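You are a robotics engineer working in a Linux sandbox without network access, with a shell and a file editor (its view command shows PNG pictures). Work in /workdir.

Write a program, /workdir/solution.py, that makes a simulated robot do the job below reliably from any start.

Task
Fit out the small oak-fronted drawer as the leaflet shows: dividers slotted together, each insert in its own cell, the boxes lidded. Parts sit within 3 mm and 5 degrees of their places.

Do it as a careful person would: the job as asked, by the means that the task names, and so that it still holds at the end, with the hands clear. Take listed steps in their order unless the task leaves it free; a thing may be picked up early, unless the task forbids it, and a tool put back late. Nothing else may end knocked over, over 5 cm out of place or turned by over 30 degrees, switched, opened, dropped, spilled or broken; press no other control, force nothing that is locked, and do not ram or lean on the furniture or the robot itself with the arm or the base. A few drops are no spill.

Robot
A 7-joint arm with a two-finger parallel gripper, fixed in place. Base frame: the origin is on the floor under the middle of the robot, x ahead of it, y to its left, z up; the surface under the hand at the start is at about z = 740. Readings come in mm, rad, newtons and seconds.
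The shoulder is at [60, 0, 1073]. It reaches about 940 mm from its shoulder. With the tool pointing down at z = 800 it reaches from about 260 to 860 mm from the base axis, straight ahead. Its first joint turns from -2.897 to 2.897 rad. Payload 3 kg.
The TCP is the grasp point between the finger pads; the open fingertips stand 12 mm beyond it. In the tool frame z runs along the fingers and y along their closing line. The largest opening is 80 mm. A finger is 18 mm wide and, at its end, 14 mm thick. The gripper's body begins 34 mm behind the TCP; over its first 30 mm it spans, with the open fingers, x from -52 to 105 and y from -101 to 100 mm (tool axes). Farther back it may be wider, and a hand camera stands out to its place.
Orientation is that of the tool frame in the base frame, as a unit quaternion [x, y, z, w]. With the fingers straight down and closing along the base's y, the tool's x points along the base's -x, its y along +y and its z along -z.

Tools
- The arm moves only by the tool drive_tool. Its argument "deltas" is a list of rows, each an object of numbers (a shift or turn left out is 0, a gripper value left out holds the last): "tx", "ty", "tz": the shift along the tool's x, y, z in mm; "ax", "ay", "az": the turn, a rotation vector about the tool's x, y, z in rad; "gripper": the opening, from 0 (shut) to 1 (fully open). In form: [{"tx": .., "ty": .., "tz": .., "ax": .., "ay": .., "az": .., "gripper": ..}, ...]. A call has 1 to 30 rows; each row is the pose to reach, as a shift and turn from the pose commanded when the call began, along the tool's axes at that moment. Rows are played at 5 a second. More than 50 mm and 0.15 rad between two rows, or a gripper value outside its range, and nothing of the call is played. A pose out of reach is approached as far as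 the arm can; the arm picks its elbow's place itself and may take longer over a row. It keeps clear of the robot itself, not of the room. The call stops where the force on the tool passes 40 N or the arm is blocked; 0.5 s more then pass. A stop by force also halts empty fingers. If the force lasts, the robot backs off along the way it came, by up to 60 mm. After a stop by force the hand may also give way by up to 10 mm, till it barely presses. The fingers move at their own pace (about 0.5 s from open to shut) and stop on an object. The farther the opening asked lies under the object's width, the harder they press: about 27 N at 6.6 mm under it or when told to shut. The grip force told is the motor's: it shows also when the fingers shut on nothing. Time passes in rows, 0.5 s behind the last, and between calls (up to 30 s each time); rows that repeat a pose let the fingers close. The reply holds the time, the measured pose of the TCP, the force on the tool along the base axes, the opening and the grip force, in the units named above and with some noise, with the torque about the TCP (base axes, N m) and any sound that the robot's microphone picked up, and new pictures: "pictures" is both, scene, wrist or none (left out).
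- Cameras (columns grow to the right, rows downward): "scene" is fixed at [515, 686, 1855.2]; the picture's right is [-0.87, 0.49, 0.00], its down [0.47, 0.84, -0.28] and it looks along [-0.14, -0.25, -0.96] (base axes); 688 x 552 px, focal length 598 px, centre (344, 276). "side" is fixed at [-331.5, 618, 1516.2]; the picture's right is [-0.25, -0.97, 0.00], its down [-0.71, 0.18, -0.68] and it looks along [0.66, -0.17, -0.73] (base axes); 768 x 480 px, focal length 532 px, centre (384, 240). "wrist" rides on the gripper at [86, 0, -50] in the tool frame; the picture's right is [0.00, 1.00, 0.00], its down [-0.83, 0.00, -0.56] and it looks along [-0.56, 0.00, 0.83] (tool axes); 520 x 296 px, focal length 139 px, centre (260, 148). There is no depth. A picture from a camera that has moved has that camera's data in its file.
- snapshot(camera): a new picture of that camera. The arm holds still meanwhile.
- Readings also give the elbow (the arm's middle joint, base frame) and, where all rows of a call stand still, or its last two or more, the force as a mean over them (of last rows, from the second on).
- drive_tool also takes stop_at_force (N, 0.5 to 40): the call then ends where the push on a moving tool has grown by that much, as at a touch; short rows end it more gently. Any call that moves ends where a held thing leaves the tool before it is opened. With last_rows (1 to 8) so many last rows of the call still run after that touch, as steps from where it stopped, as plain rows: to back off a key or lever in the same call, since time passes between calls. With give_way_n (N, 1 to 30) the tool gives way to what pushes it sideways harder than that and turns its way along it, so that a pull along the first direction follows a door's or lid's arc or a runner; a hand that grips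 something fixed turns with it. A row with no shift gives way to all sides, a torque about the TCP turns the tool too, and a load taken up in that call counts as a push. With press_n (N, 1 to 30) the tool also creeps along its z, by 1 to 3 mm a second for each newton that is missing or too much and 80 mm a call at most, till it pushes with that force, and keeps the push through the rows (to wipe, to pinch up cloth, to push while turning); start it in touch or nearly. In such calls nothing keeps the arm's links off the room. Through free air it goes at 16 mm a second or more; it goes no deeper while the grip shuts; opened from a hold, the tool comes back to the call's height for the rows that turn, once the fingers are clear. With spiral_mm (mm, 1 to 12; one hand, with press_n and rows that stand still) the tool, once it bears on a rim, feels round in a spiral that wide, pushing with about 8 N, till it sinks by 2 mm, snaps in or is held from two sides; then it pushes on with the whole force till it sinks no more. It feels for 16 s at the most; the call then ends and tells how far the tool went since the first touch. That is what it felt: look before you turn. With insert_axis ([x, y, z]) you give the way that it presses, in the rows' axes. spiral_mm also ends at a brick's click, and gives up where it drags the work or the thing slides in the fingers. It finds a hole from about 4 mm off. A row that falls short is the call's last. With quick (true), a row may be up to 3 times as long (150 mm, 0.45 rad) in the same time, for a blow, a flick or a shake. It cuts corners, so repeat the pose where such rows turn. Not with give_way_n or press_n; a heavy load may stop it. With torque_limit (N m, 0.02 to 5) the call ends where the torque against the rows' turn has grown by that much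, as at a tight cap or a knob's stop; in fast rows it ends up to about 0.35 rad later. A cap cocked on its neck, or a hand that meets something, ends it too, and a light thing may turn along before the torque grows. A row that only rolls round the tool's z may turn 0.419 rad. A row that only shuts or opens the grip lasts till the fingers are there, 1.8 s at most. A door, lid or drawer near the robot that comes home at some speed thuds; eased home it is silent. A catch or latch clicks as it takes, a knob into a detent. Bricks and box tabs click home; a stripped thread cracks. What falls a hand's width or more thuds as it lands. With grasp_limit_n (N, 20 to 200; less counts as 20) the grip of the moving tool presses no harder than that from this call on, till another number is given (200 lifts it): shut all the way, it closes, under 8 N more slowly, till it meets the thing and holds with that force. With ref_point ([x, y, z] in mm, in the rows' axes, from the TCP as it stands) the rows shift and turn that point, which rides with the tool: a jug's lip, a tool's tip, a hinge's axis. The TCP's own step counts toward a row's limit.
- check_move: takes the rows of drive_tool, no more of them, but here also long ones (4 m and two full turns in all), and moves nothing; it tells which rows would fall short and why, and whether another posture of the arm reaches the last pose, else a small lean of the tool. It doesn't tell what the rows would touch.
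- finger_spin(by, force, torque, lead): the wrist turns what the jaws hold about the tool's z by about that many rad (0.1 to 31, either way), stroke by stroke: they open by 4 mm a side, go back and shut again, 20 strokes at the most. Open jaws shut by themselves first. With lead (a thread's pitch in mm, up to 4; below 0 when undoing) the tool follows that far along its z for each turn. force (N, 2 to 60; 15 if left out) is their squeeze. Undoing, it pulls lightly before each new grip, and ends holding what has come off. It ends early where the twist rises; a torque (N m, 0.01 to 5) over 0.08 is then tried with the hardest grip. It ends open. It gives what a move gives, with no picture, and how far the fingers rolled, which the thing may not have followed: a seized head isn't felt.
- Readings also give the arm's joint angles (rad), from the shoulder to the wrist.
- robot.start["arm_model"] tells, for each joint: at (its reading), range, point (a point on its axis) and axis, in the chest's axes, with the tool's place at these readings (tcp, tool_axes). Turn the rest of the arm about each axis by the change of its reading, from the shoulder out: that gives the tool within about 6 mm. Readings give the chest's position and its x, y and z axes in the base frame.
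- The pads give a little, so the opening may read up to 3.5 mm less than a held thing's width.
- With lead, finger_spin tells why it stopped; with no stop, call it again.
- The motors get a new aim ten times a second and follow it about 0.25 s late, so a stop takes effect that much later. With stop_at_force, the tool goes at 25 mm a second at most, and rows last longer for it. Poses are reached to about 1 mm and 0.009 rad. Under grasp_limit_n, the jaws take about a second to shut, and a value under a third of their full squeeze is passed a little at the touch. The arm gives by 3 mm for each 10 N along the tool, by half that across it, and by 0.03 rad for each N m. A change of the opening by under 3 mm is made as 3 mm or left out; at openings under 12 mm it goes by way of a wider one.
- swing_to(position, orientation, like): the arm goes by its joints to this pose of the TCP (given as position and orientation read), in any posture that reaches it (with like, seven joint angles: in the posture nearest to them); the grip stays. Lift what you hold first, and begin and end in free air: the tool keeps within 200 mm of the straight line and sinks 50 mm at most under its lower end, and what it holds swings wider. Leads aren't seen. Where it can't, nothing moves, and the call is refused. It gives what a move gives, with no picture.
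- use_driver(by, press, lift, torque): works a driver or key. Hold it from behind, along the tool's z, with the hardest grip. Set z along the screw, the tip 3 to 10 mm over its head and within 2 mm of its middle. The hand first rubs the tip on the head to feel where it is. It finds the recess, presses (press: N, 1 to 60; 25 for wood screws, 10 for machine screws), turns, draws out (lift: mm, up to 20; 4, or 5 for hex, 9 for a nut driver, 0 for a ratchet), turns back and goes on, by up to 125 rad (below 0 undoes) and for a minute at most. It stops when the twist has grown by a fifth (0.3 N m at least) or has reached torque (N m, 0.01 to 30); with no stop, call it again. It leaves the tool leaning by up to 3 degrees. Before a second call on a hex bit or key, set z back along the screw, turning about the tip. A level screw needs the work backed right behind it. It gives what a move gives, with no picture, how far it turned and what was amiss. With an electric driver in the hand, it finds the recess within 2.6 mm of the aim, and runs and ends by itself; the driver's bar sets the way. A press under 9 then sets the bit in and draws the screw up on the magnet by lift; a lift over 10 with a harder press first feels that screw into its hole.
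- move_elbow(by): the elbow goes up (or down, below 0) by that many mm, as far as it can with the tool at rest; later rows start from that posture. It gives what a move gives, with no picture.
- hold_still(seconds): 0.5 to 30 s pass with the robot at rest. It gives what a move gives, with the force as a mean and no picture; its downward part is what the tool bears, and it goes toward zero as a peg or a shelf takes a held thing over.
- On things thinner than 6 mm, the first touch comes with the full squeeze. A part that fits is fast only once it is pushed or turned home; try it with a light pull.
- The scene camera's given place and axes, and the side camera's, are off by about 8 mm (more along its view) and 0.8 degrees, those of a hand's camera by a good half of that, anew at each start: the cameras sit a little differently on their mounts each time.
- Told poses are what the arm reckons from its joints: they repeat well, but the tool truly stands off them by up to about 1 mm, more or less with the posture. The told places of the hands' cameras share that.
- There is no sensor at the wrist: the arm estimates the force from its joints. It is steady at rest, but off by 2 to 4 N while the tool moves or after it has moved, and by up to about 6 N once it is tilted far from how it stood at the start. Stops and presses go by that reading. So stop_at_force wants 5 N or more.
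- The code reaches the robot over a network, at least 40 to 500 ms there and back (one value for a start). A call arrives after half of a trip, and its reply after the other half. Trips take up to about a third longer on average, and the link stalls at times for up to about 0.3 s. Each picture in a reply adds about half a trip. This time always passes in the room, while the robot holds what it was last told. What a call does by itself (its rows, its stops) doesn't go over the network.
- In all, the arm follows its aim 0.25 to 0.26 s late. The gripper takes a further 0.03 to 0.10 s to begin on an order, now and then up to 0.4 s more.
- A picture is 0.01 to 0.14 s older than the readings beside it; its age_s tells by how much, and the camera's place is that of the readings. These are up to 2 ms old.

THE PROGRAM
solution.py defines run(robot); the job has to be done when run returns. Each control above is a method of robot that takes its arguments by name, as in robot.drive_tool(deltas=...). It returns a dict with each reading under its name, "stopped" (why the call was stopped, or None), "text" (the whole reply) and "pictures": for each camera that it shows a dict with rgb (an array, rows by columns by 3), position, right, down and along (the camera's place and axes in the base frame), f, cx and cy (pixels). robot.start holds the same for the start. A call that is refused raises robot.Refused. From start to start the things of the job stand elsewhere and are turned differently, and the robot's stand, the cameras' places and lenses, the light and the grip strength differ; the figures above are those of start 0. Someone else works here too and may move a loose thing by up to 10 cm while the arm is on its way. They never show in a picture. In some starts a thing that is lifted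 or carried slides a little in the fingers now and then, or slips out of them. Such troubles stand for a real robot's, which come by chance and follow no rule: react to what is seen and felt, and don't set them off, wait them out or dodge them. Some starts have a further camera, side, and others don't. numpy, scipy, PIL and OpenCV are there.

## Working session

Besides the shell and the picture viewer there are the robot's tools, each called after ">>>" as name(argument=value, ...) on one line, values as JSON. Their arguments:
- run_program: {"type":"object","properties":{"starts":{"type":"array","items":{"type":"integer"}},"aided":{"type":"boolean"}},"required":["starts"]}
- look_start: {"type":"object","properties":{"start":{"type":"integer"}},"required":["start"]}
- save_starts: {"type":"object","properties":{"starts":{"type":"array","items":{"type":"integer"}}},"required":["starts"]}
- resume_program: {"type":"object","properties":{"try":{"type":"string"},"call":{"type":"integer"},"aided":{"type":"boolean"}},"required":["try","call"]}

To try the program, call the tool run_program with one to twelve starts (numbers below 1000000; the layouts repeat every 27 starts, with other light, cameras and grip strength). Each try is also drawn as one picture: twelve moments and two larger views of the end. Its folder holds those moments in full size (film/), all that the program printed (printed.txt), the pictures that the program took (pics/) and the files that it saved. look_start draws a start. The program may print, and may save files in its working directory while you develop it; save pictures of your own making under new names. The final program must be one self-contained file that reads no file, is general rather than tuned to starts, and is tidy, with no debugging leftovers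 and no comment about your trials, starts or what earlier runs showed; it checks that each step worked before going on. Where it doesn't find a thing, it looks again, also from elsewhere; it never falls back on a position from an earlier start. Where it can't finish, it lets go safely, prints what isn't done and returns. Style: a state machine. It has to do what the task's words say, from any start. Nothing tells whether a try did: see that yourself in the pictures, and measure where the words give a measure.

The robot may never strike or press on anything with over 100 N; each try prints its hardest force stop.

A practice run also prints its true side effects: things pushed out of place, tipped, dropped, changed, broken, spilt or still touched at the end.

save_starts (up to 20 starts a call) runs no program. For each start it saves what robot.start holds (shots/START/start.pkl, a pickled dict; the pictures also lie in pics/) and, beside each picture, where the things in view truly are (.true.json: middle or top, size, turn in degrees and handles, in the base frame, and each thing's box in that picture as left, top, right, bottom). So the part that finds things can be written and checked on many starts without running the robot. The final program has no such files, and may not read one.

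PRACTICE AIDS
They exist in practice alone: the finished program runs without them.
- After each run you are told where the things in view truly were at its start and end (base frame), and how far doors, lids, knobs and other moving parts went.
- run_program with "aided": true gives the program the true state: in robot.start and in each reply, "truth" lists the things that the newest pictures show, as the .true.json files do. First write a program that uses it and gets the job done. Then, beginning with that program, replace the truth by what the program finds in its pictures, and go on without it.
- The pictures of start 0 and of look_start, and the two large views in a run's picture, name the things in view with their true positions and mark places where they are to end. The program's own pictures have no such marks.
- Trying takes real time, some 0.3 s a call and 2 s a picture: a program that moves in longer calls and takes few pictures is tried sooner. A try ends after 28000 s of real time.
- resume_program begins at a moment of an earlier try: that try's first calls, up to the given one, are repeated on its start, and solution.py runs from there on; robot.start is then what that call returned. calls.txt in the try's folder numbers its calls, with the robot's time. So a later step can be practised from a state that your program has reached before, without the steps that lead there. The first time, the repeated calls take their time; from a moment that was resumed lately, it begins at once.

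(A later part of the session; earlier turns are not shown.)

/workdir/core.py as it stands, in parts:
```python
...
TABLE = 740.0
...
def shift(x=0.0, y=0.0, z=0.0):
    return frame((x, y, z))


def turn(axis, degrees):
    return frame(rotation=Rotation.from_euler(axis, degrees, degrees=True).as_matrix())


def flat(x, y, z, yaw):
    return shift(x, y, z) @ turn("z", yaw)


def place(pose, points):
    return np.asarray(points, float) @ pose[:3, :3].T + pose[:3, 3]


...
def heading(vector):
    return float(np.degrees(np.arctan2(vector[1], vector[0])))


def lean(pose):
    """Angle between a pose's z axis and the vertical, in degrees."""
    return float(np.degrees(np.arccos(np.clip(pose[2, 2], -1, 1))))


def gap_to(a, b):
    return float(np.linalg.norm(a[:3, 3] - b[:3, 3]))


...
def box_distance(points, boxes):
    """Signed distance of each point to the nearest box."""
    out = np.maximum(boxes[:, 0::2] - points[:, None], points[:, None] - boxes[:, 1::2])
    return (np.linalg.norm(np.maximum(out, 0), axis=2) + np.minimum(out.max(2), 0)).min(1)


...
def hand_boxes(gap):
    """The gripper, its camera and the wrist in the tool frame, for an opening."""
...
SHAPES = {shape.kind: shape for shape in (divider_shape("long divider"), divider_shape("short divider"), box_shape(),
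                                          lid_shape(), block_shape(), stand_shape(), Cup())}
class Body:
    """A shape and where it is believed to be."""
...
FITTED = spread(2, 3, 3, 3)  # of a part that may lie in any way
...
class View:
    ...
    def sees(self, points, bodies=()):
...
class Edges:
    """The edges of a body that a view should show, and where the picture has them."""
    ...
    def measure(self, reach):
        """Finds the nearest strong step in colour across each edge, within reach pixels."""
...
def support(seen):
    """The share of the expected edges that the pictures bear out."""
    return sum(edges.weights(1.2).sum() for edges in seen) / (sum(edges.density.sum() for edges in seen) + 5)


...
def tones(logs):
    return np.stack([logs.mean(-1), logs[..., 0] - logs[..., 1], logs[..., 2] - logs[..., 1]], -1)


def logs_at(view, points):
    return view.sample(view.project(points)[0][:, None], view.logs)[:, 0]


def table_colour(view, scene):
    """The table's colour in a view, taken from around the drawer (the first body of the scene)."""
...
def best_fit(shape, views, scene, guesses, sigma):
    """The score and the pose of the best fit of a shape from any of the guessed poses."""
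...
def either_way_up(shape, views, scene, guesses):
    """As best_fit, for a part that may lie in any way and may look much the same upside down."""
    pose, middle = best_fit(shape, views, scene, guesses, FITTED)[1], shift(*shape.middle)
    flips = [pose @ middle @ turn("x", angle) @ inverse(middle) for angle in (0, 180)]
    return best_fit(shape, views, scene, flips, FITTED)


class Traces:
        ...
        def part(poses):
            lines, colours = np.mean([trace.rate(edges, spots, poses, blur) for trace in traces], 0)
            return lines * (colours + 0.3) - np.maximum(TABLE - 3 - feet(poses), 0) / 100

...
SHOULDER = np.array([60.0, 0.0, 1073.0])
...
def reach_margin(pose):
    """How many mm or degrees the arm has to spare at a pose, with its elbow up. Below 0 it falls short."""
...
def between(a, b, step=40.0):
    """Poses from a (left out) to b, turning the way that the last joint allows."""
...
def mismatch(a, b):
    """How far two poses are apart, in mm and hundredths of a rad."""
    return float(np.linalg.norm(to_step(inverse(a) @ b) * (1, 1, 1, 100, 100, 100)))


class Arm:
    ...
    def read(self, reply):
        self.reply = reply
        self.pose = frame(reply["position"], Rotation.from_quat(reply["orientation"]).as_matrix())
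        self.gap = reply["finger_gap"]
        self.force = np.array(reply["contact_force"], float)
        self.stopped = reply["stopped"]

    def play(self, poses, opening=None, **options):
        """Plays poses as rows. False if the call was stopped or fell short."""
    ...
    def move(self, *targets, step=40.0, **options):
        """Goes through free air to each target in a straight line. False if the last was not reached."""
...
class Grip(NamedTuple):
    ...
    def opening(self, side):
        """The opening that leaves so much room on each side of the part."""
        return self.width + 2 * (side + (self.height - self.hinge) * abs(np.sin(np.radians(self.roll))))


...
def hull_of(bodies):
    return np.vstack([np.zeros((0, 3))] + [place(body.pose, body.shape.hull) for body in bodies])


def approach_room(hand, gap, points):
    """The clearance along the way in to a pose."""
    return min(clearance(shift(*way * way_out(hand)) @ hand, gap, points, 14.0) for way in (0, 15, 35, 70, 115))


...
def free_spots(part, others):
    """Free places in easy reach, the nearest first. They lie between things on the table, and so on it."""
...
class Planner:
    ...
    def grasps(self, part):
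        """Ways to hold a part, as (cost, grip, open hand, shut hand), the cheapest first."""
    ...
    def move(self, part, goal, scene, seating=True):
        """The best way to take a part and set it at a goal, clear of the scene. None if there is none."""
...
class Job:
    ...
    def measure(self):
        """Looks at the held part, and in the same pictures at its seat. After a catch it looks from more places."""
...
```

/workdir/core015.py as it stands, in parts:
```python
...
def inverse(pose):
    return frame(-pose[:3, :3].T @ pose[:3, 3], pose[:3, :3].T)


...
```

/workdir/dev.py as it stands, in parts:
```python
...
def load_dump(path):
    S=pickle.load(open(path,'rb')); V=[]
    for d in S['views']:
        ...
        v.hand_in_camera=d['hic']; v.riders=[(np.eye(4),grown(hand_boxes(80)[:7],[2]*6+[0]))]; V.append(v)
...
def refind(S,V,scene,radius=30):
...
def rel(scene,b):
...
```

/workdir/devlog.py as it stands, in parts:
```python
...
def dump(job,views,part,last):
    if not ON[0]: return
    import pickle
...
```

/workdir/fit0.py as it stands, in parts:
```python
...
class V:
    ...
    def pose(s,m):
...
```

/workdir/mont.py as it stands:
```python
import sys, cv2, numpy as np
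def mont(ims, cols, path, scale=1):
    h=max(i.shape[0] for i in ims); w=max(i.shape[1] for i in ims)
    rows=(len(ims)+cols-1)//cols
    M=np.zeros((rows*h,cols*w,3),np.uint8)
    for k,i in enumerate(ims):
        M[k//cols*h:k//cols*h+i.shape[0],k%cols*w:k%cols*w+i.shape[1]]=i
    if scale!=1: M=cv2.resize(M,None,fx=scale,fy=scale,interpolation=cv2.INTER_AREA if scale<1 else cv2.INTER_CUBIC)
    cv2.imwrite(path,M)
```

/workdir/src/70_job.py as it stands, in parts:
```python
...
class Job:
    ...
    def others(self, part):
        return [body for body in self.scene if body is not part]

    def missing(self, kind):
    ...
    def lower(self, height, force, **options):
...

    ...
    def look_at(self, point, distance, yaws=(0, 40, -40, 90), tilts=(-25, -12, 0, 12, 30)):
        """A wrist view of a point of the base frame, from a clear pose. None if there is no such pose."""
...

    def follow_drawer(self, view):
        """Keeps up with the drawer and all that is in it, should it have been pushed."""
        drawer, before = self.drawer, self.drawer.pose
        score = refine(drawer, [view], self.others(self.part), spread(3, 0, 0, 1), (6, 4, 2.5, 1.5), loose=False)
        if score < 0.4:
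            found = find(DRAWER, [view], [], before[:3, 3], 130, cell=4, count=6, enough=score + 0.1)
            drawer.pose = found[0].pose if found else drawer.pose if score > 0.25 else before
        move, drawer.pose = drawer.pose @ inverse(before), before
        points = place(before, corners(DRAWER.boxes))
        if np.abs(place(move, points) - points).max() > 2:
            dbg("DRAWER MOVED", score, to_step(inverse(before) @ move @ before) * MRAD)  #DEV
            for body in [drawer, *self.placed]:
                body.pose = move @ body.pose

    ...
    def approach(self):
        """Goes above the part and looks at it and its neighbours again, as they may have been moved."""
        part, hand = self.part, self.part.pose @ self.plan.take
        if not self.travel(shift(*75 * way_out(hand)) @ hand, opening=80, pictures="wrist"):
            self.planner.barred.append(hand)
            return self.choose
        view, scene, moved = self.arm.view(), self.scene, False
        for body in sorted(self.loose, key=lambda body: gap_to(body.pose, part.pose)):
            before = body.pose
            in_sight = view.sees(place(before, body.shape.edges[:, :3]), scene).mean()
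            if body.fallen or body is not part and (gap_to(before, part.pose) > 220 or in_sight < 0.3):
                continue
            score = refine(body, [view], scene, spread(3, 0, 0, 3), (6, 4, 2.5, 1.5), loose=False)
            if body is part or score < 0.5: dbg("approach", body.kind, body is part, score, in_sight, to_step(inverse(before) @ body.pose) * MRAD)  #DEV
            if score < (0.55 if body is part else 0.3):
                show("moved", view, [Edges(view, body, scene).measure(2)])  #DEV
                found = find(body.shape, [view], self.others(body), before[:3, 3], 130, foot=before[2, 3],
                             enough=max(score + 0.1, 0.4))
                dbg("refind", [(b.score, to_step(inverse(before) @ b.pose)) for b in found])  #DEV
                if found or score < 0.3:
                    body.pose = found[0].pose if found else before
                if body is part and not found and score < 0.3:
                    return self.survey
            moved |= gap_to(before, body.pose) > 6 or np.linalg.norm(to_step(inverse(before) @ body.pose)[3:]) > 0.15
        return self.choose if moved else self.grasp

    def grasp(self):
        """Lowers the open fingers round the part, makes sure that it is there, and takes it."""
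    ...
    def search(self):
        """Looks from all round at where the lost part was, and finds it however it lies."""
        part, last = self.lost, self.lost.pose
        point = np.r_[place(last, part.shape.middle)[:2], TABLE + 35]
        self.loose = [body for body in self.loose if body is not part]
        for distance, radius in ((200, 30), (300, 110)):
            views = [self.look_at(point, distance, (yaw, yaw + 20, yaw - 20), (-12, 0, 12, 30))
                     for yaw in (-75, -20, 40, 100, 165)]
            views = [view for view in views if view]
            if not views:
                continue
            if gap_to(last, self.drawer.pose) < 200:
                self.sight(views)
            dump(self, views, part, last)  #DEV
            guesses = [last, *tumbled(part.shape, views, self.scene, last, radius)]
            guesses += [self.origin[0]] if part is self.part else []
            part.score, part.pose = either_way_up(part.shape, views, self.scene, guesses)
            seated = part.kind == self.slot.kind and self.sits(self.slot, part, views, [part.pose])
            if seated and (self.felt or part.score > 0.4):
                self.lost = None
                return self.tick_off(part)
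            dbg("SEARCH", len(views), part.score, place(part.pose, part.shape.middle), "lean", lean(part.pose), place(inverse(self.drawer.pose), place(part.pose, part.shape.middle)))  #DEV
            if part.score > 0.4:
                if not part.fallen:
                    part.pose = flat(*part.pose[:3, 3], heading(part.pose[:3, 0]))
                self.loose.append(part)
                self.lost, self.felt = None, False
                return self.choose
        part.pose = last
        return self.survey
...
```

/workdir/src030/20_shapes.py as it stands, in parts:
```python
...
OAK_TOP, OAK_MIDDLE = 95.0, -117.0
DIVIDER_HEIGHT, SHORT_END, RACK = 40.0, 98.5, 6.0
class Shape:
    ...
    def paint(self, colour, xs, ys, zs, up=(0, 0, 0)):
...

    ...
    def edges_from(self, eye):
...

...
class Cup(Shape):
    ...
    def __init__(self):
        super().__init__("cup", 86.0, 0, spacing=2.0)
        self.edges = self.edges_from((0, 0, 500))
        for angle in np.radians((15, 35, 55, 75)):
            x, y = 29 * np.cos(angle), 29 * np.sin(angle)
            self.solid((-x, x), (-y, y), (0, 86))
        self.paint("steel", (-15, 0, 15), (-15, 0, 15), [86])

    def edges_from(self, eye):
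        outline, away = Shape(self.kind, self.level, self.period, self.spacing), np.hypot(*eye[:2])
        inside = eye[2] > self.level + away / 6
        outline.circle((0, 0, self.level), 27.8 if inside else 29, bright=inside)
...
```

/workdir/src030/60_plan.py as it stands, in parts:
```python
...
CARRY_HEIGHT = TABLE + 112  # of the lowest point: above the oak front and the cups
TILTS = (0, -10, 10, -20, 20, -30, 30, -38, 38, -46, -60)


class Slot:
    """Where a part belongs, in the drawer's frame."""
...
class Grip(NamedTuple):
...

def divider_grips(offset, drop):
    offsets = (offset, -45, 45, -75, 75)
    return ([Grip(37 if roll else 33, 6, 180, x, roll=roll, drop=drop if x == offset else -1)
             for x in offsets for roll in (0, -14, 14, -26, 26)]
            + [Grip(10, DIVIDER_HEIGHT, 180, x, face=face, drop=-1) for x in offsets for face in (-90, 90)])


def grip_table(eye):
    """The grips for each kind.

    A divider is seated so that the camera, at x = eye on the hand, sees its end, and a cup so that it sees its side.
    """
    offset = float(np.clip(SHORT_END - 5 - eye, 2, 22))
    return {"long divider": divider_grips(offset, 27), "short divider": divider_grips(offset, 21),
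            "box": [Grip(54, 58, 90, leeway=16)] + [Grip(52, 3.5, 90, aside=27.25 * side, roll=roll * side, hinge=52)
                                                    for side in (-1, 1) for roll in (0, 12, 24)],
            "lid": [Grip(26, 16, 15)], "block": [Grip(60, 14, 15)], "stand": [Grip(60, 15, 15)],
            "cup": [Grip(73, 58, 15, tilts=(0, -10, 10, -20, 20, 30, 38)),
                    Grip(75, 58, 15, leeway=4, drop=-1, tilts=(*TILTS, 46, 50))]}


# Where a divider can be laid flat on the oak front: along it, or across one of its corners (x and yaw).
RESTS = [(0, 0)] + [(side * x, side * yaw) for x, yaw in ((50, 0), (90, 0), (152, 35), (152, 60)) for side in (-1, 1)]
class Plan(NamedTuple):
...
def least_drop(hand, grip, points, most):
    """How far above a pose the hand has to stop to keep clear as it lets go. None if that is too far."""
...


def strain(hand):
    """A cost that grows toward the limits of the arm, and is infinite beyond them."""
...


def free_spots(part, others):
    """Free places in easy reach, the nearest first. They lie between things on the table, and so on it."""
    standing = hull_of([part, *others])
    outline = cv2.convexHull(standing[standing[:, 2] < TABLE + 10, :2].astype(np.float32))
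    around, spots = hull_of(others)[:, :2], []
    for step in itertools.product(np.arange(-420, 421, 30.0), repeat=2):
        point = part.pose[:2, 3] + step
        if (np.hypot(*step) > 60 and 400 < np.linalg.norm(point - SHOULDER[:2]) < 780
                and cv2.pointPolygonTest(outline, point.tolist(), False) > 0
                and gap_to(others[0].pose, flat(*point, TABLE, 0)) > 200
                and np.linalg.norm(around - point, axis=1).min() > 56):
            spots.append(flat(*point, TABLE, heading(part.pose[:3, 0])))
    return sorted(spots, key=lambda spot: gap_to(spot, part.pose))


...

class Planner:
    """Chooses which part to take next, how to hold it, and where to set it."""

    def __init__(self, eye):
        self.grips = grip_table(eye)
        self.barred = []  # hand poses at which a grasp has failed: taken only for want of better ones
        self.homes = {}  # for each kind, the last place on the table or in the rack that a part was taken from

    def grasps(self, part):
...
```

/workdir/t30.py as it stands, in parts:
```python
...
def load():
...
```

```bash
cd /workdir; python3 - <<'E'
import glob,re
for f in sorted(glob.glob('runs/*/dbg.txt')):
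    L=open(f).read().split('\n')
    for i,l in enumerate(L):
        if l.startswith('SLIP') and not any('DEVDROP' in x for x in L[max(0,i-5):i]):
            s=next((x for x in L[i:i+25] if x.startswith('SEARCH') or x.startswith('PRINT Placed')),'')
            print(f[5:-8],re.sub(r'\s+',' ',re.sub(r'\.\d+','',l[5:]))[:60],'|',re.sub(r'\s+',' ',re.sub(r'(?<=\d\d)\.\d+','',s[6:]))[:70])
E
```

```text
017_start35 short divider [ 31 -45 107] [-294 275 103] | 
017_start43 long divider [-0 0 23] [-140 172 20] | 
017_start43 box [-50 17 112] [171 -56 104] | 
017_start53 long divider [ 0 0 24] [-140 172 21] | 
017_start53 short divider [ 0 2 40] [-192 180 38] | 
017_start53 box [ -0 -0 100] [202 145 92] | 
018_start108 short divider [ 0 -0 23] [-328 314 21] | 
018_start108 short divider [ 46 -39 105] [-148 138 103] | 
018_start111 long divider [-0 -0 23] [-140 172 21] | 
018_start118 long divider [ 42 -277 107] [ -0 68 104] | 
018_start118 short divider [ 3 -61 108] [ -7 309 105 ] | 
018_start121 long divider [ 275 -216 59] [-0 -0 55] | 
019_start116 short divider [ 375 -306 61] [135 5 66] |  5 0.47 [600 266 825] lean 0.45 [135 2.82 85]
019_start116 short divider [ 378 -366 60] [135 5 66] |  5 0.57 [595 259 826] lean 0.32 [135 0.73 86]
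019_start121 long divider [ 6 -6 105] [-338 -10 111] |  5 0.57 [211 632 766] lean 0.13 [-347 -12 26]
019_start121 long divider [ 105 -220 149 ] [ 0 -59 154] |  5 0.55 [467 357 767] lean 162 [ 59 -21 27]
020_start108 long divider [ 220 -254 105] [-11 -34 110] |  5 0.66 [329 526 785 ] lean 93 [-39 -5.29 45 ]
020_start118 stand [ 0 -0 25] [ 529 -152 24] |  5 0.75 [ 456 -627 776] lean 2.39 [ 527 -154 36]
020_start121 short divider [ 177 -159 86] [-67 0 92] | Placed the short divider at (-66, 0).
020_start121 block [-37 90 111] [356 -52 111] |  5 0.77 [726 102 773] lean 0.4 [403 -60 33]
020_start43 long divider [ 4 -5 75] [ -1 -33 112] |  5 0.73 [478 307 782] lean 91 [ 20 -54 42]
025_start121 short divider [ 0 -0 23] [-391 -10 30. ] |  5 0.85 [184 664 766] lean 0.32 [-391 -10 26]
025_start121 short divider [ -0 0 102] [-265 -10 107] |  5 0.89 [272 574 766 ] lean 0.19 [-265 -11 26 ]
028_start204 short divider [ 297 -346 105] [ 65 -43 111] |  5 0.6 [577 346 800] lean 19 [62 -4.13 60]
028_start205 long divider [ 229 -260 105] [ -0 -32 111] |  5 0.73 [473 347 798] lean 13 [-11 -30 58]
028_start205 long divider [ 5 -8 85 ] [ -6 -32 123] |  5 0.67 [491 353 780] lean 92 [ -2.82 -13 40]
028_start205 short divider [-0 -0 23] [-388 -10 29] |  5 0.87 [220 627 765] lean 0.26 [-388 -10 25]
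028_start206 block [ -9 14 112] [521 -39 112] |  5 0.67 [634 100 774] lean 0.43 [527 -38 34]
028_start211 stand [-16 26 113] [ 405 -171 112] |  5 0.7 [537 63 775] lean 2.05 [ 432 -192 35]
030_start212 block [-11 51 112] [171 -54 112] |  5 0.79 [464 281 773] lean 0.2 [231 -82 33]
030_start216 short divider [-0 -0 23] [-262 -10 29] |  5 0.79 [168 680 766] lean 0.11 [-262 -10 26]
030_start216 lid [ -1 9 113] [ 200 -179 111] |  5 0.78 [379 222 752] lean 1.03 [ 208 -186 12]
030_start216 stand [-97 78 113] [207 -32 112] |  5 0.73 [526 300 775] lean 1.78 [258 -27 35]
030_start216 block [-84 166 112] [232 1 112] |  5 0.45 [523 290 768] lean 90 [262 -36 28]
```

View /workdir/start0/pics/000_scene.png

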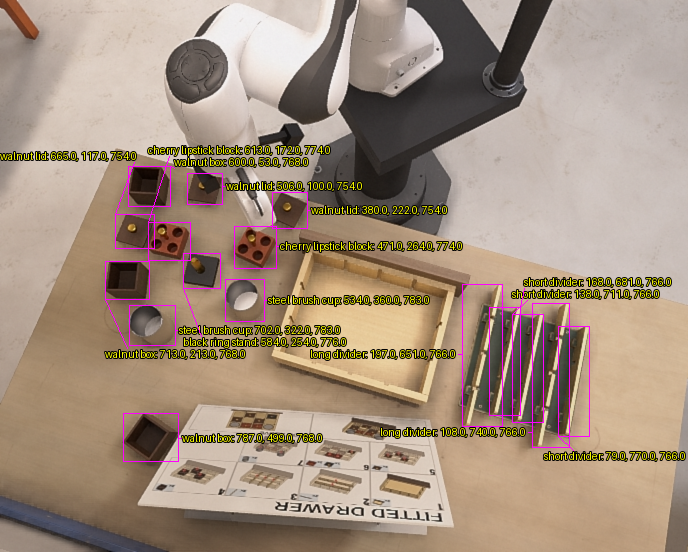

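```bash
cd /workdir; cat > t64.py <<'E'
from dev import *
import time
F=pickle.load(open('found.pkl','rb')); f='030_start216/search083'
S,V,scene,loose,pl=load_dump(f'runs/{f}.pkl'); b=Body(SHAPES['block'],F[f])
print(b.pose.round(2), [rel(scene,o) for o in loose], S['homes']['block'][:3,3])
for sc in (scene,[o for o in scene if o not in loose]):
    around,own=hull_of(sc),hull_of([b]); n=0
    for cost,grip,take,hold in pl.grasps(b):
        h=b.pose@take; r=[(round(approach_room(h,grip.opening(s),around),1),round(approach_room(h,grip.opening(s),own)+6,1)) for s in (11,4)]
        if n<12: print(round(cost,1),'tilt',round(180-lean(take)),'lean',round(180-lean(h)),'roll',round(h[2,1],2),r,round(box_distance(place(inverse(hold),b.shape.hull),hand_boxes(80)[6:]).min(),1))
        n+=1
    t=time.time(); print(n,pl.move(b,S['homes']['block'],sc,False) is not None,len(free_spots(b,sc)),[pl.move(b,s,sc,False) is not None for s in free_spots(b,sc)[:25]],time.time()-t)
E
python3 t64.py
```

```text
[[ -0.     0.62  -0.78 549.93]
 [ -0.     0.78   0.62 269.63]
 [  1.     0.    -0.   768.55]
 [  0.     0.     0.     1.  ]] [('cup', array([369., 112.,  43.]), 48, 0), ('cup', array([221.,  23.,  43.]), 46, 0)] [613.4  172.62 739.78]
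5.2 tilt 38 lean 54 roll -0.26 [(-31.0, -25.0), (-31.0, -25.0)] 24.8
5.4 tilt 38 lean 52 roll 0.0 [(-29.1, -21.4), (-29.1, -21.4)] 25.7
5.6 tilt 38 lean 54 roll 0.26 [(-40.0, -25.0), (-40.0, -25.0)] 24.8
5.7 tilt 30 lean 60 roll 0.0 [(-42.0, -36.0), (-42.0, -36.0)] 26.1
5.7 tilt 38 lean 54 roll -0.26 [(-22.5, 15.4), (-22.5, 8.4)] 24.8
5.8 tilt 30 lean 61 roll -0.26 [(-45.1, -39.1), (-45.1, -39.1)] 25.3
5.9 tilt 38 lean 52 roll -0.0 [(-21.1, 17.0), (-21.1, 10.0)] 25.7
6.0 tilt 38 lean 58 roll 0.5 [(-39.5, -7.1), (-39.5, -7.1)] 24.2
6.1 tilt 30 lean 61 roll 0.26 [(-52.8, -39.1), (-52.8, -39.1)] 25.3
6.2 tilt 30 lean 60 roll -0.0 [(-36.0, 15.4), (-36.0, 10.0)] 26.1
6.3 tilt 38 lean 54 roll 0.26 [(-32.2, 15.4), (-32.2, 8.4)] 24.8
6.3 tilt 30 lean 61 roll -0.26 [(-26.1, 11.6), (-26.1, 8.4)] 25.3
49 False 9 [False, False, False, False, False, False, False, False, False] 17.273388624191284
5.2 tilt 38 lean 54 roll -0.26 [(-31.0, -25.0), (-31.0, -25.0)] 24.8
5.4 tilt 38 lean 52 roll 0.0 [(-29.1, -21.4), (-29.1, -21.4)] 25.7
5.6 tilt 38 lean 54 roll 0.26 [(-40.0, -25.0), (-40.0, -25.0)] 24.8
5.7 tilt 30 lean 60 roll 0.0 [(-42.0, -36.0), (-42.0, -36.0)] 26.1
5.7 tilt 38 lean 54 roll -0.26 [(-22.5, 15.4), (-22.5, 8.4)] 24.8
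5.8 tilt 30 lean 61 roll -0.26 [(-45.1, -39.1), (-45.1, -39.1)] 25.3
5.9 tilt 38 lean 52 roll -0.0 [(-21.1, 17.0), (-21.1, 10.0)] 25.7
6.0 tilt 38 lean 58 roll 0.5 [(-39.5, -7.1), (-39.5, -7.1)] 24.2
6.1 tilt 30 lean 61 roll 0.26 [(-52.8, -39.1), (-52.8, -39.1)] 25.3
6.2 tilt 30 lean 60 roll -0.0 [(-36.0, 15.4), (-36.0, 10.0)] 26.1
6.3 tilt 38 lean 54 roll 0.26 [(-32.2, 15.4), (-32.2, 8.4)] 24.8
6.3 tilt 30 lean 61 roll -0.26 [(-26.1, 11.6), (-26.1, 8.4)] 25.3
49 False 17 [False, False, False, False, False, False, False, False, False, False, False, False, False, False, False, False, False] 24.561480045318604
```

```bash
cd /workdir; cat > t65.py <<'E'
from dev import *
S,V,scene,loose,pl=load_dump('runs/030_start218/search119.pkl')
print([(t['name'],t) for t in S['truth'] if 'cup' in t['name']], S['last'][:3,3], scene[0].pose[:3,3])
mont_=[cv2.resize(v.rgb[::-1,::-1,::-1].copy(),None,fx=1.4,fy=1.4,interpolation=cv2.INTER_CUBIC) for v in V]
mont_.append(mont_[0]*0); cv2.imwrite('v/a.png',np.vstack([np.hstack(mont_[i:i+2]) for i in (0,2,4)]))
E
rm -f v/a.png; python3 t65.py; grep -B3 -A3 'SLIP cup' runs/030_start218/dbg.txt | cut -c1-150
```

```text
[('steel brush cup', {'name': 'steel brush cup', 'centre': [339.0, 476.0, 791.0], 'size': [58.0, 58.0, 86.0], 'yaw': -32.0, 'tilt': 0, 'foot_top_z': [748.0, 834.0]}), ('steel brush cup', {'name': 'steel brush cup', 'centre': [739.0, 109.0, 769.0], 'size': [58.0, 58.0, 86.0], 'yaw': 60.0, 'tilt': 90, 'foot_top_z': [728.0, 810.0]})] [804.4   74.98 851.43] [362.06 359.18 740.  ]
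!! call 383 stopped in row 4: the held thing left the tool; the commanded pose is now the measured one [] [805.6, 75.1, 923.2] 0.0
DEVDROP cup 7 20
STATE recover 1011.4 call 384
SLIP cup [-19.35  14.88 110.9 ] [512.89 115.62 111.43]
STATE search 1014.0 call 386
  dump 119
sits cup at (99, 66) 5 False 0.1 [-0.  0.  0.  0.] 0.28 167.09 [  316.1    99.9    42.4   454.4  2143.6 -1664.8]
```

View /workdir/v/a.png

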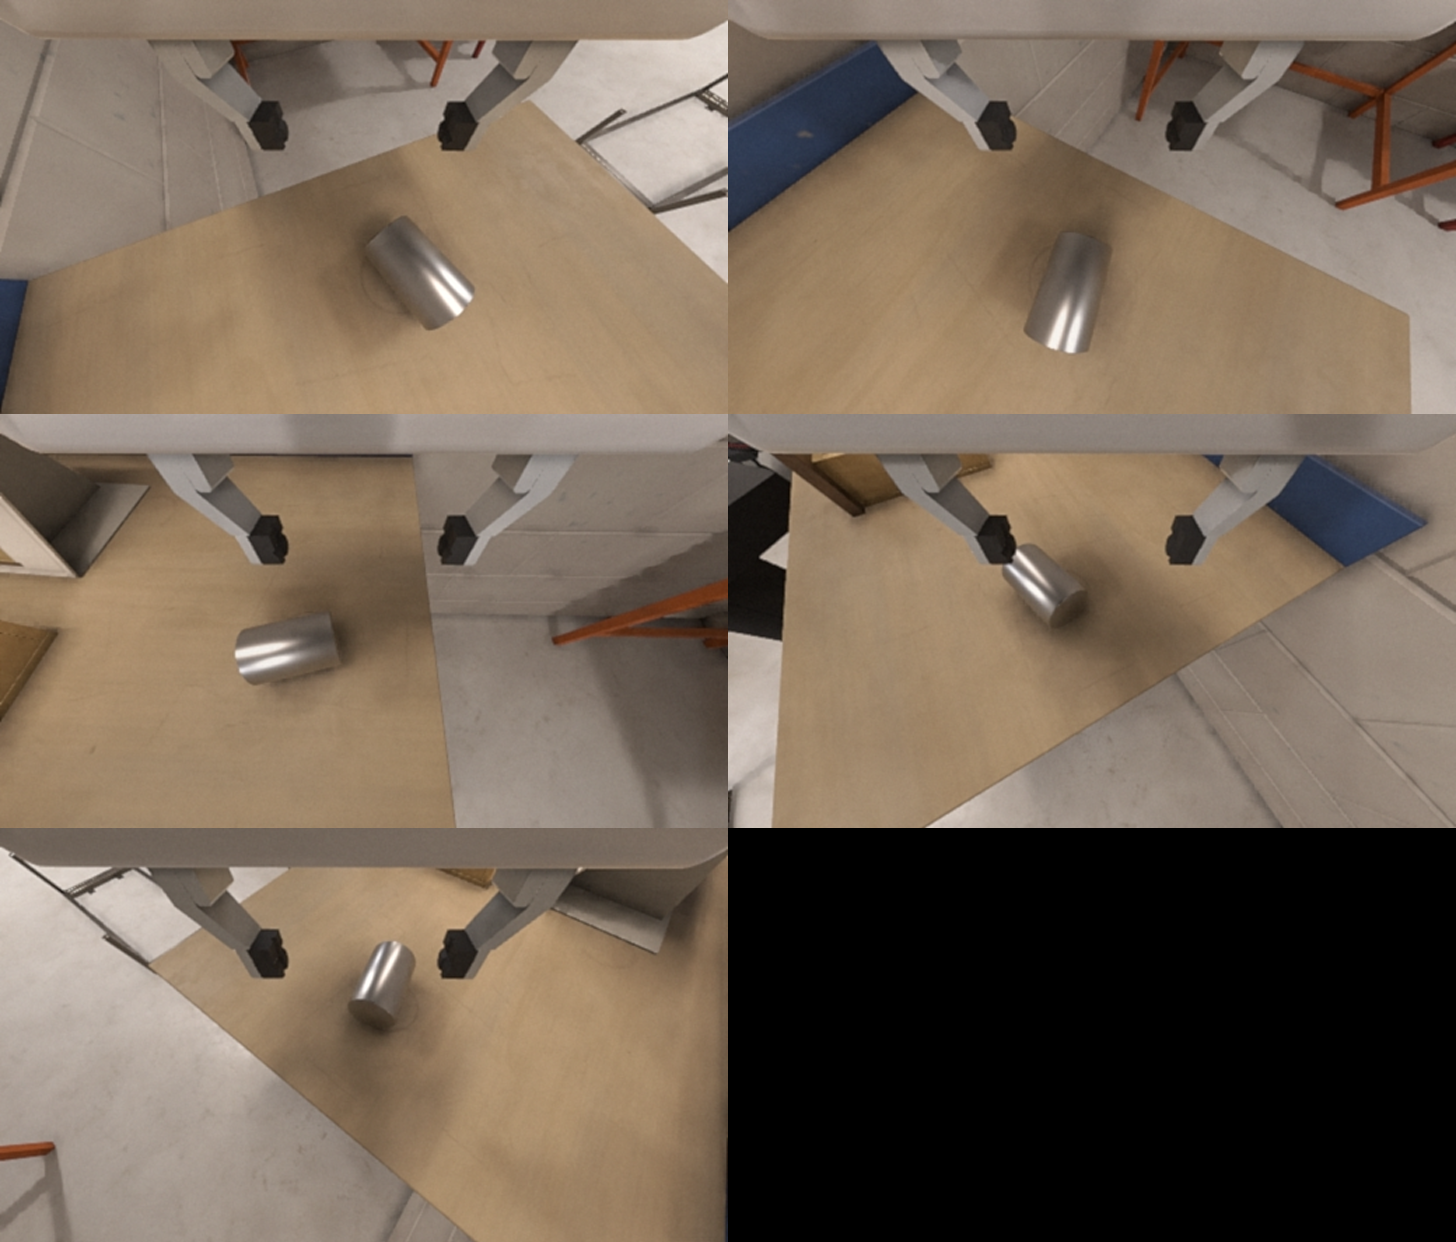

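```bash
cd /workdir; cat > t66.py <<'E'
from dev import *
S,V,scene,loose,pl=load_dump('runs/030_start218/search119.pkl')
sh=SHAPES['cup']
best_=best_fit(sh,V,scene,[flat(739,109,769,y)@turn('y',90)@shift(z=-43) for y in range(0,360,30)],FITTED); P=best_[1]
print(best_[0],place(P,sh.middle),P[:3,2],support([Edges(v,Body(sh,P),scene).measure(1.5) for v in V]))
up=inverse(P)[:3,2]; a0=np.arctan2(up[1],up[0])
for da in (0,30,-30,60,-60):
    pts=place(P,[(29*np.cos(a0+np.radians(da)),29*np.sin(a0+np.radians(da)),z) for z in (15,43,70)])
    T=np.vstack([tones(logs_at(v,pts))-table_colour(v,scene) for v in V]); print(da,np.percentile(T,(10,50,90),0).T.round(2).tolist())
for z in (0,86):
    pts=place(P,[(x,y,z) for x in (-15,0,15) for y in (-15,0,15)])
    for v in V:
        s=v.sees(pts,[Body(sh,P)])
        if s.any(): print(z,s.sum(),np.median(tones(logs_at(v,pts[s]))-table_colour(v,scene),0))
E
python3 t66.py
```

```text
0.31012752080802203 [739.07 108.2  768.68] [-0.87  0.5  -0.  ] 0.4375390745651073
0 [[-0.54, -0.06, 0.47], [-0.12, -0.08, -0.07], [0.15, 0.18, 0.2]]
30 [[-0.42, -0.33, -0.28], [-0.06, -0.05, -0.04], [0.12, 0.13, 0.15]]
-30 [[-0.39, 0.25, 0.44], [-0.14, -0.13, -0.06], [0.15, 0.22, 0.24]]
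60 [[-0.55, -0.42, -0.29], [-0.01, 0.0, 0.01], [0.02, 0.05, 0.08]]
-60 [[-0.39, -0.29, -0.22], [-0.05, -0.03, -0.0], [0.04, 0.09, 0.13]]
0 9 [-0.8   0.02  0.02]
0 9 [-0.92  0.03 -0.03]
0 9 [-0.91  0.02  0.01]
```

```bash
cd /workdir; python3 - <<'E'
p='src/20_shapes.py'; s=open(p).read()
s=s.replace('''        self.edges = self.edges_from((0, 0, 500))
''','''        self.edges = self.edges_from((300, 0, 500))
''')
s=s.replace('''        self.paint("steel", (-15, 0, 15), (-15, 0, 15), [86])
''','''        self.paint("steel", (-15, 0, 15), (-15, 0, 15), [86])
        for angle in np.radians(np.arange(0, 360, 45)):
            x, y = np.cos(angle), np.sin(angle)
            self.paint("steel", [29.5 * x], [29.5 * y], (15, 43, 70), (0.66 * x, 0.66 * y, 0))
''')
open(p,'w').write(s)

p='src/60_plan.py'; s=open(p).read()
s=s.replace('''TILTS = (0, -10, 10, -20, 20, -30, 30, -38, 38, -46, -60)
''','''TILTS = (0, -10, 10, -20, 20, -30, 30, -38, 38, -46, -60)
SIDE_TILTS = (-60, 60, -70, 70, -80, 80, -90, 90)  # for a part that has toppled
SLANTED = shift(y=-29) @ turn("x", 27) @ shift(y=29)  # on an edge of its foot, from where a part falls upright
''')
s=s.replace('''def divider_grips(offset, drop):
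    offsets = (offset, -45, 45, -75, 75)
''','''def divider_grips(offset, end, drop):
    offsets = (offset, -45, 45, -75, 75, -end, end)
''')
a=s.index('    return {"long divider": divider_grips'); b=s.index('# Where a divider can be laid')
s=s[:a]+'''    grips = {"long divider": divider_grips(offset, 116, 27), "short divider": divider_grips(offset, 88, 21),
             "box": [Grip(54, 58, 90, leeway=16)] + [Grip(52, 3.5, 90, aside=27.25 * side, roll=roll * side, hinge=52)
                                                     for side in (-1, 1) for roll in (0, 12, 24)],
             "lid": [Grip(26, 16, 15)], "block": [Grip(60, 14, 15)], "stand": [Grip(60, 15, 15)],
             "cup": [Grip(73, 58, 15, tilts=(0, -10, 10, -20, 20, 30, 38)),
                     Grip(75, 58, 15, leeway=4, drop=-1, tilts=(*TILTS, 46, 50))]}
    for kind, height in (("box", 45), ("block", 54), ("stand", 52), ("cup", 72)):
        grips[kind].append(grips[kind][0]._replace(height=height, leeway=0, drop=-1, tilts=SIDE_TILTS))
    return grips


'''+s[b:]
s=s.replace('''def free_spots(part, others):
    """Free places in easy reach, the nearest first. They lie between things on the table, and so on it."""
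    standing = hull_of([part, *others])
''','''def free_spots(part, others, vacated):
    """Free places in easy reach, the nearest first. They lie between where things stand or stood, so on the table."""
    standing = np.vstack([hull_of([part, *others]), *(pose[:3, 3] for pose in vacated)])
''')
a=s.index('class Planner:')
s=s[:a]+'''def without(scene, *bodies):
    return [body for body in scene if body not in bodies]


def cheapest(plans):
    return min(filter(None, plans), key=lambda plan: plan.cost, default=None)


class Planner:
    """Chooses which part to take next, how to hold it, and where to set it."""

    def __init__(self, eye):
        self.grips = grip_table(eye)
        self.barred = []  # hand poses at which a grasp has failed: taken only for want of better ones
        self.beyond = []  # hand poses that the arm has fallen short of
        self.homes = {}  # for each kind, the last place on the table or in the rack that a part was taken from

    def grasps(self, part, seating):
        """Ways to hold a part, as (cost, grip, open hand, shut hand), the cheapest first."""
        options = []
        for grip in [grip for grip in self.grips[part.kind] if grip.drop >= 0 or not seating]:
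            for yaw, tilt in itertools.product(np.arange(0, 360, grip.yaw_step), grip.tilts):
                for nearer in {0, grip.leeway * np.sign(tilt)}:
                    take = grip.hand(yaw, tilt, nearer)
                    hand = part.pose @ take
                    if hand[2, 2] > -0.25 or any(mismatch(hand, other) < 45 for other in self.beyond):
                        continue
                    tried = sum(gap_to(hand, other) < 6 and np.allclose(hand[:3, :3], other[:3, :3], atol=0.1)
                                for other in self.barred)
                    oddness = (abs(tilt) + abs(grip.roll) + abs(nearer) + 2 * abs(grip.aside) + abs(grip.offset) / 4
                               + max(125 - lean(hand), 0) * 2 + max(-tilt, 0) * (grip.offset != 0)) / 8
                    oddness += abs(hand[2, 1]) * 30 * (grip.yaw_step < 90)
                    options.append((strain(hand) + oddness + 5 * tried, grip, take, grip.hand(yaw, tilt, nearer, True)))
        return sorted((option for option in options if option[0] < np.inf), key=lambda option: option[0])

    def takes(self, part, around, seating):
        """For each grasp in turn its cost, and a plan to take the part with it if there is room for that."""
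        own = hull_of([part])
        for cost, grip, take, hold in self.grasps(part, seating):
            room, opening = max((min(approach_room(part.pose @ take, grip.opening(side), around),
                                     approach_room(part.pose @ take, grip.opening(side), own) + 6,
                                     side + 3), grip.opening(side)) for side in (11, 6, 4))
            fits = room >= 1.5 and box_distance(place(inverse(hold), part.shape.hull), hand_boxes(80)[6:]).min() >= 0
            yield cost, fits and Plan(part, grip, take, hold, opening, 0, cost + (14 - room) / 2.5 + 3 * max(4 - room, 0))

    def moves(self, part, goals, scene, seating=False):
        """For each goal that it can be set at, the best way to take a part there, clear of the scene."""
        around = hull_of(without(scene, part))
        for goal, takes in zip(goals, itertools.tee(self.takes(part, around, seating), len(goals))):
            plan, limit = None, np.inf
            for least, take in takes:
                if least >= limit:
                    break
                for twist in part.shape.twists if take and take.cost < limit else ():
                    hand = goal @ turn("z", twist) @ take.hold
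                    cost = take.cost + strain(hand) + max(140 - lean(hand), 0) / 4
                    drop = least_drop(hand, take.grip, around, take.grip.drop * seating) if cost < limit else None
                    if drop is not None and cost + drop / 3 < limit:
                        limit = cost + drop / 3
                        plan = take._replace(twist=twist, cost=limit, spot=None if seating else goal)
            if plan:
                yield plan

    def move(self, part, goal, scene, seating=True):
        return next(self.moves(part, [goal], scene, seating), None)

    def righting(self, part, scene):
        """A way to stand a toppled part up on a free spot. None if there is none."""
        spots = free_spots(part, without(scene, part), self.homes.values())[:40:2] if lean(part.pose) > 45 else []
        goals = [spot @ turn("z", yaw) @ SLANTED for spot in spots for yaw in range(0, 360, 60)]
        return cheapest(itertools.islice(self.moves(part, goals, scene), 10))

    def racking(self, divider, goal, scene):
        """A way to get a fallen divider into its rack, or else flat onto the oak front. None if there is none.

        There its top edge juts out, so that a finger can get under it.
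        """
        others, home = without(scene, divider), self.homes[divider.kind]
        rests = [scene[0].pose @ flat(x, OAK_MIDDLE - 4, OAK_TOP + 3, yaw) @ shift(y=DIVIDER_HEIGHT / 2) @ turn("x", 90)
                 for x, yaw in RESTS]
        options = []
        for plan in self.moves(divider, [home, *rests], others):
            if plan.spot is home:
                return plan
            laid = Body(divider.shape, plan.spot)
            after = self.move(laid, goal, others) or self.move(laid, home, others, seating=False)
            if after:
                askew = abs(plan.spot[:3, 0] @ scene[0].pose[:3, 1])
                options.append(plan._replace(cost=plan.cost + after.cost + 10 * (after.spot is not None) + askew))
        return cheapest(options)

    def way(self, part, goal, scene):
        """A way to take a part straight to its goal or, if it has fallen, to where that is easier."""
        plan = self.move(part, goal, scene)
        if plan or not part.fallen:
            return plan
        return self.racking(part, goal, scene) if "divider" in part.kind else self.righting(part, scene)

    def aside(self, part, wanted, goal, scene, ignored=()):
        """A way to set a part down elsewhere, after which there is a way for the wanted part. None if there is none."""
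        others = without(scene, part)
        spots = ([self.homes[part.kind]] if part.fallen else []) + free_spots(part, others, self.homes.values())[:25]
        for plan in self.moves(part, spots, others):
            moved = Body(part.shape, plan.spot)
            if self.way(moved if part is wanted else wanted, goal, [*without(others, *ignored), moved]):
                return plan
        return None

    def clearings(self, wanted, goal, loose, scene):
        """Ways to get a part to a better place, or one of its neighbours out of its way."""
        if "divider" not in wanted.kind:
            yield self.aside(wanted, wanted, goal, scene)
        near = [body for body in without(loose, wanted)
                if "divider" not in body.kind and gap_to(body.pose, wanted.pose) < 240]
        near.sort(key=lambda body: gap_to(body.pose, wanted.pose))
        for group in [[body] for body in near] + [near] * (len(near) > 1):
            if self.way(wanted, goal, without(scene, *group)):
                yield from (self.aside(body, wanted, goal, scene, group) for body in group)

    def step(self, kind, goal, loose, scene):
        """The next move toward a goal, if any. A fallen part comes first, as it may be in the way."""
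        parts = [body for body in loose if body.kind == kind]
        parts = [part for part in parts if part.fallen] or parts
        plans = [plan._replace(cost=plan.cost + gap_to(plan.part.pose, goal) / 500)
                 for plan in (self.way(part, goal, scene) for part in parts) if plan]
        clearings = (plan for part in parts for plan in self.clearings(part, goal, loose, scene) if plan)
        return cheapest(plans) or next(clearings, None)

'''
open(p,'w').write(s)

p='src/70_job.py'; s=open(p).read()
s=s.replace('''        return [body for body in self.scene if body is not part]
''','''        return without(self.scene, part)
''')
s=s.replace('''            self.planner.barred.append(hand)
            return self.choose
        view, scene, moved''','''            self.planner.beyond.append(hand)
            return self.choose
        view, scene, moved''')
s=s.replace("self.loose = [body for body in self.loose if body is not part]\n        for distance","self.loose = without(self.loose, part)\n        for distance")
open(p,'w').write(s)
E
./build.sh; cat > t64.py <<'E'
from dev import *
import time
F=pickle.load(open('found.pkl','rb'))
def describe(p,scene):
    if not p: return None
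    h=p.part.pose@p.take; s='%s grip h%.0f off%.0f roll%.0f face%.0f tilt%.0f lean%.0f marg%.0f open%.0f cost%.1f'%(p.part.kind,p.grip.height,p.grip.offset,p.grip.roll,p.grip.face,180-lean(p.take),180-lean(h),reach_margin(h),p.opening,p.cost)
    if p.spot is not None:
        g=p.spot@turn('z',p.twist)@p.hold; s+=' -> %s lean%.0f marg%.0f'%(rel(scene,Body(p.part.shape,p.spot)),180-lean(g),reach_margin(g))
    return s
if __name__=='__main__':
  for f in F:
    S,V,scene,loose,pl=load_dump(f'runs/{f}.pkl'); b=Body(SHAPES[S['kind']],F[f]); t=time.time()
    print(f,describe(pl.step(b.kind,S['seat'],loose+[b],scene+[b]),scene),round(time.time()-t))
  S,V,scene,loose,pl=load_dump('runs/030_start218/search119.pkl')
  for r in (30,110):
    b=refind(S,V,scene,r); print(b.score,place(b.pose,b.shape.middle),b.pose[:3,2])
  t=time.time(); print(describe(pl.step(b.kind,S['seat'],loose+[b],scene+[b]),scene),round(time.time()-t))
E
python3 t64.py
```

```text
030_start202/search008 long divider grip h10 off116 roll0 face-90 tilt90 lean1 marg30 open48 cost17.9 -> ('long ', array([-152., -121.,   98.]), -35, 90) lean0 marg86 10
030_start220/search009 None 7
030_start216/search083 cup grip h73 off0 roll0 face0 tilt0 lean0 marg139 open80 cost0.1 -> ('cup', array([200.,  86.,  43.]), 46, 0) lean0 marg141 17
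030_start217/search018 short divider grip h10 off-45 roll0 face90 tilt90 lean7 marg62 open62 cost14.7 -> ('short', array([ 152., -121.,   98.]), 60, 90) lean0 marg80 8
0.5232927102521032 [739.07 108.21 768.61] [-0.87  0.5  -0.  ]
0.5241827732123508 [739.05 108.22 768.56] [-0.87  0.5  -0.  ]
cup grip h73 off0 roll0 face0 tilt38 lean52 marg43 open80 cost10.2 0
```

```bash
cd /workdir; cat > t67.py <<'E'
from t64 import *
import glob
# real scenes (with leaflet), flat divider in the gap: which shifts give it room for a grasp?
for f in ['030_start202/search008','030_start220/search009','030_start212/search013','030_start213/search013','030_start215/search013','030_start216/search017','030_start218/search013']:
    S,V,scene,loose,pl=load_dump(f'runs/{f}.pkl'); D=scene[0].pose; lf=inverse(D)@scene[1].pose; out=''
    for kind in ('long divider','short divider'):
        sc=[b for b in scene if not(abs(rel(scene,b)[1][0]+221)<10)]; around=hull_of(sc); out+=' | '
        for x,y in [(-170,0),(-170,30),(-170,60),(-170,90),(-185,-40),(-185,-80),(-185,-120)]:
            b=Body(SHAPES[kind],D@flat(x,y,3,90)@shift(y=20)@turn('x',90))
            ok=next((p for c,p in pl.takes(b,around,False) if p),None)
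            out+=' %s%s'%('%4.0f'%ok.grip.offset if ok else '   -','x' if any(box_distance(place(inverse(o.pose),hull_of([b])),o.shape.boxes).min()<2 for o in sc) else ' ')
    print(f[9:12],lf[:2,3].round(),round(heading(lf[:3,0])),out)
E
python3 t67.py
```

```text
202 [ 97. 221.] 6  |     -x -116  -116   -75   116    75    45  |     -     -   -88   -75     -    75    45 
220 [-95. 196.] 6  |     -x -116   -75   -75x  116    75    45  |     -     -   -88   -75     -    75    45 
212 [ 56. 225.] 5  |     -x -116  -116   -75x  116    75    45  |     -     -   -88   -75     -    75    45 
213 [  9. 250.] 4  |     -x    -     -     -   116    75    45  |     -     -     -     -     -    75    45 
215 [  6. 255.] 3  |     -x -116  -116   -75   116    75    45  |     -     -   -88   -75     -    75    45 
216 [ 46. 176.] 13  |     -x    -x    -x    -x  116    75    45  |     -     -     -x    -x    -    75    45 
218 [-93. 199.] -4  |     -x -116  -116   -75x  116    75    45  |     -     -   -88   -75     -    75    45 
```

```bash
cd /workdir; python3 - <<'E'
p='src/60_plan.py'; s=open(p).read()
s=s.replace('''# Where a divider can be laid flat''','''DRAG = Grip(15, 0, 90)  # shut fingers on a divider that lies flat
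# Where a divider can be laid flat''')
s=s.replace('''    def way(self, part, goal, scene):''','''    def dragging(self, divider, goal, scene):
        """A way to drag a divider over the table, aside and then along, to where it can be taken. None if none."""
        others = without(scene, divider)
        around, level = hull_of(others), turn("z", heading(divider.pose[:3, 0]))
        middle = shift(*place(divider.pose, divider.shape.middle)) @ level
        drags = itertools.product((45, -45, 75, -75, 105, -105), (0, 12, -12)) if middle[2, 3] < TABLE + 8 else ()
        for along, across in drags:
            steps = [shift(*place(level, (x, across, 0))) for x in np.linspace(0, along, 4)]
            if any(box_distance(place(inverse(step @ divider.pose), around), divider.shape.boxes).min() < 1
                   for step in steps[1:]):
                continue
            hands = [middle @ DRAG.hand(yaw, 0, 0) for yaw in range(0, 360, 90)]
            hands = [hand for hand in hands if all(strain(pose) < np.inf and approach_room(pose, 0, around) > 3
                                                   for pose in [hand] + [step @ hand for step in steps])]
            if hands and self.racking(Body(divider.shape, steps[-1] @ divider.pose), goal, others):
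                take = inverse(divider.pose) @ min(hands, key=strain)
                return Plan(divider, DRAG, take, take, 0, 0, 0, steps[-1] @ divider.pose)
        return None

    def way(self, part, goal, scene):''')
s=s.replace('''        if "divider" not in wanted.kind:
            yield self.aside(wanted, wanted, goal, scene)
''','''        divider = "divider" in wanted.kind
        yield self.dragging(wanted, goal, scene) if divider else self.aside(wanted, wanted, goal, scene)
''')
open(p,'w').write(s)

p='src/70_job.py'; s=open(p).read()
s=s.replace('''        return self.choose if moved else self.grasp

''','''        return self.choose if moved else self.drag if self.plan.grip is DRAG else self.grasp

    def drag(self):
        """Presses the shut fingers on a divider that lies where the hand has no room to take it, and drags it out."""
        arm, part, plan = self.arm, self.part, self.plan
        hand, way = part.pose @ plan.take, (plan.spot - part.pose)[:3, 3]
        if arm.move(shift(z=30) @ hand, opening=0) and self.lower(hand[2, 3] - 6, 6) < 16:
            aside = shift(*way - part.pose[:3, 0] * (way @ part.pose[:3, 0]) * (1, 1, 0)) @ arm.aim
            arm.play([arm.aim] * 4 + between(arm.aim, aside, 4) + between(aside, shift(*way) @ arm.aim, 6), press_n=9)
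            dbg("DRAG", way, arm.force, arm.reply["text"].split("\\n")[-1])  #DEV
            part.pose = plan.spot
        return self.back_off

''')
s=s.replace('''            part.score, part.pose = either_way_up(part.shape, views, self.scene, guesses)
''','''            part.score, part.pose = either_way_up(part.shape, views, self.scene, guesses)
            if part.kind == "cup" and 45 < lean(part.pose) < 135:
                views += self.look_at_ends(part)
                dump(self, views, part, last)  #DEV
                part.score, part.pose = either_way_up(part.shape, views, self.scene, [part.pose])
''')
s=s.replace('''    def follow_drawer(self, view):''','''    def look_at_ends(self, part):
        """Views along the axis of a part that lies on its side."""
        middle = place(part.pose, part.shape.middle)
        ends = heading(part.pose[:3, 2]) - heading(middle - SHOULDER) + np.array((0, 180))
        return list(filter(None, [self.look_at(middle, 170, (yaw, yaw + 25, yaw - 25), (20, 10, 0)) for yaw in ends]))

    def follow_drawer(self, view):''')
open(p,'w').write(s)
E
./build.sh; python3 t64.py; cat x3.py | head -40; cat solution.py; grep -n 'STATE\|SLIP' runs/030_start218/dbg.txt | sed -n '/call 3[67]/p' | head -12;  grep -n 'STATE search\|STATE choose' runs/030_start216/dbg.txt | tail -12;  grep -n 'STATE search\|STATE choose' runs/030_start220/dbg.txt | head -6
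```

```text
030_start202/search008 long divider grip h10 off116 roll0 face-90 tilt90 lean1 marg30 open48 cost17.9 -> ('long ', array([-152., -121.,   98.]), -35, 90) lean0 marg86 10
030_start220/search009 None 7
030_start216/search083 cup grip h73 off0 roll0 face0 tilt0 lean0 marg139 open80 cost0.1 -> ('cup', array([200.,  86.,  43.]), 46, 0) lean0 marg141 17
030_start217/search018 short divider grip h10 off-45 roll0 face90 tilt90 lean7 marg62 open62 cost14.7 -> ('short', array([ 152., -121.,   98.]), 60, 90) lean0 marg80 8
0.5232927102521032 [739.07 108.21 768.61] [-0.87  0.5  -0.  ]
0.5241827732123508 [739.05 108.22 768.56] [-0.87  0.5  -0.  ]
cup grip h73 off0 roll0 face0 tilt38 lean52 marg43 open80 cost10.2 0
import sys; sys.path.insert(0,'/workdir')
import devrun, core, numpy as np
from core import *
OFF=((0,0),(2.5,0),(0,2.5),(-2.5,0),(0,-2.5),(3,3))
class J(Job):
    def run(s):
        devrun.restore(s,s.arm.robot); arm=s.arm; s.measure(); seat=s.hand_over_seat(s.slot.pose[2,3]-WALL_TOP)
        for o in OFF:
            s.come_down(s.hand_over_seat(7,*o)); left=s.lower(seat[2,3]-2,6)-2; t=arm.reply['t']; sp=''
            if left>1.6:
                arm.play([arm.aim]*3,press_n=8,spiral_mm=4,insert_axis=(-arm.aim[2,:3]).tolist()); sp=arm.reply['text'].split('\n')[-1][:230]
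            print(o,round(left,1),(to_step(inverse(seat)@arm.pose)*MRAD).round(1),round(arm.reply['t']-t,1),arm.force); core.dbg('SP',sp)
            s.catches=0; s.withdraw(); s.catches=0; h=s.held; b=s.hand_over_seat(0); s.measure(); print('   held',(to_step(inverse(h)@s.held)*MRAD).round(1),'shift',to_step(inverse(b)@s.hand_over_seat(0))[:2].round(1))
            seat=s.hand_over_seat(s.slot.pose[2,3]-WALL_TOP)
def run(robot):
    import builtins; devrun.run(robot,J)
import sys; sys.path.insert(0,'/workdir')
from devrun import run
44:STATE carry 128.3 call 36
524:STATE check 962.0 call 362
530:STATE choose 965.2 call 363
532:STATE approach 965.2 call 363
534:STATE grasp 969.4 call 364
538:STATE carry 975.9 call 368
539:STATE measure 981.3 call 370
543:STATE insert 981.3 call 370
544:STATE seat 984.1 call 371
547:STATE check 991.7 call 375
553:STATE choose 995.0 call 376
555:STATE approach 995.0 call 376
424:STATE search 737.9 call 287
432:STATE choose 754.5 call 292
436:STATE choose 801.7 call 297
438:STATE search 801.7 call 297
446:STATE choose 847.7 call 302
450:STATE choose 894.9 call 307
452:STATE search 894.9 call 307
460:STATE choose 940.9 call 312
464:STATE choose 988.2 call 317
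466:STATE search 988.2 call 317
474:STATE choose 1034.1 call 322
478:STATE choose 1081.3 call 327
8:STATE choose 47.3 call 11
57:STATE choose 152.3 call 50
69:STATE search 173.5 call 60
77:STATE choose 189.7 call 65
83:STATE choose 319.2 call 78
85:STATE search 319.2 call 78
```

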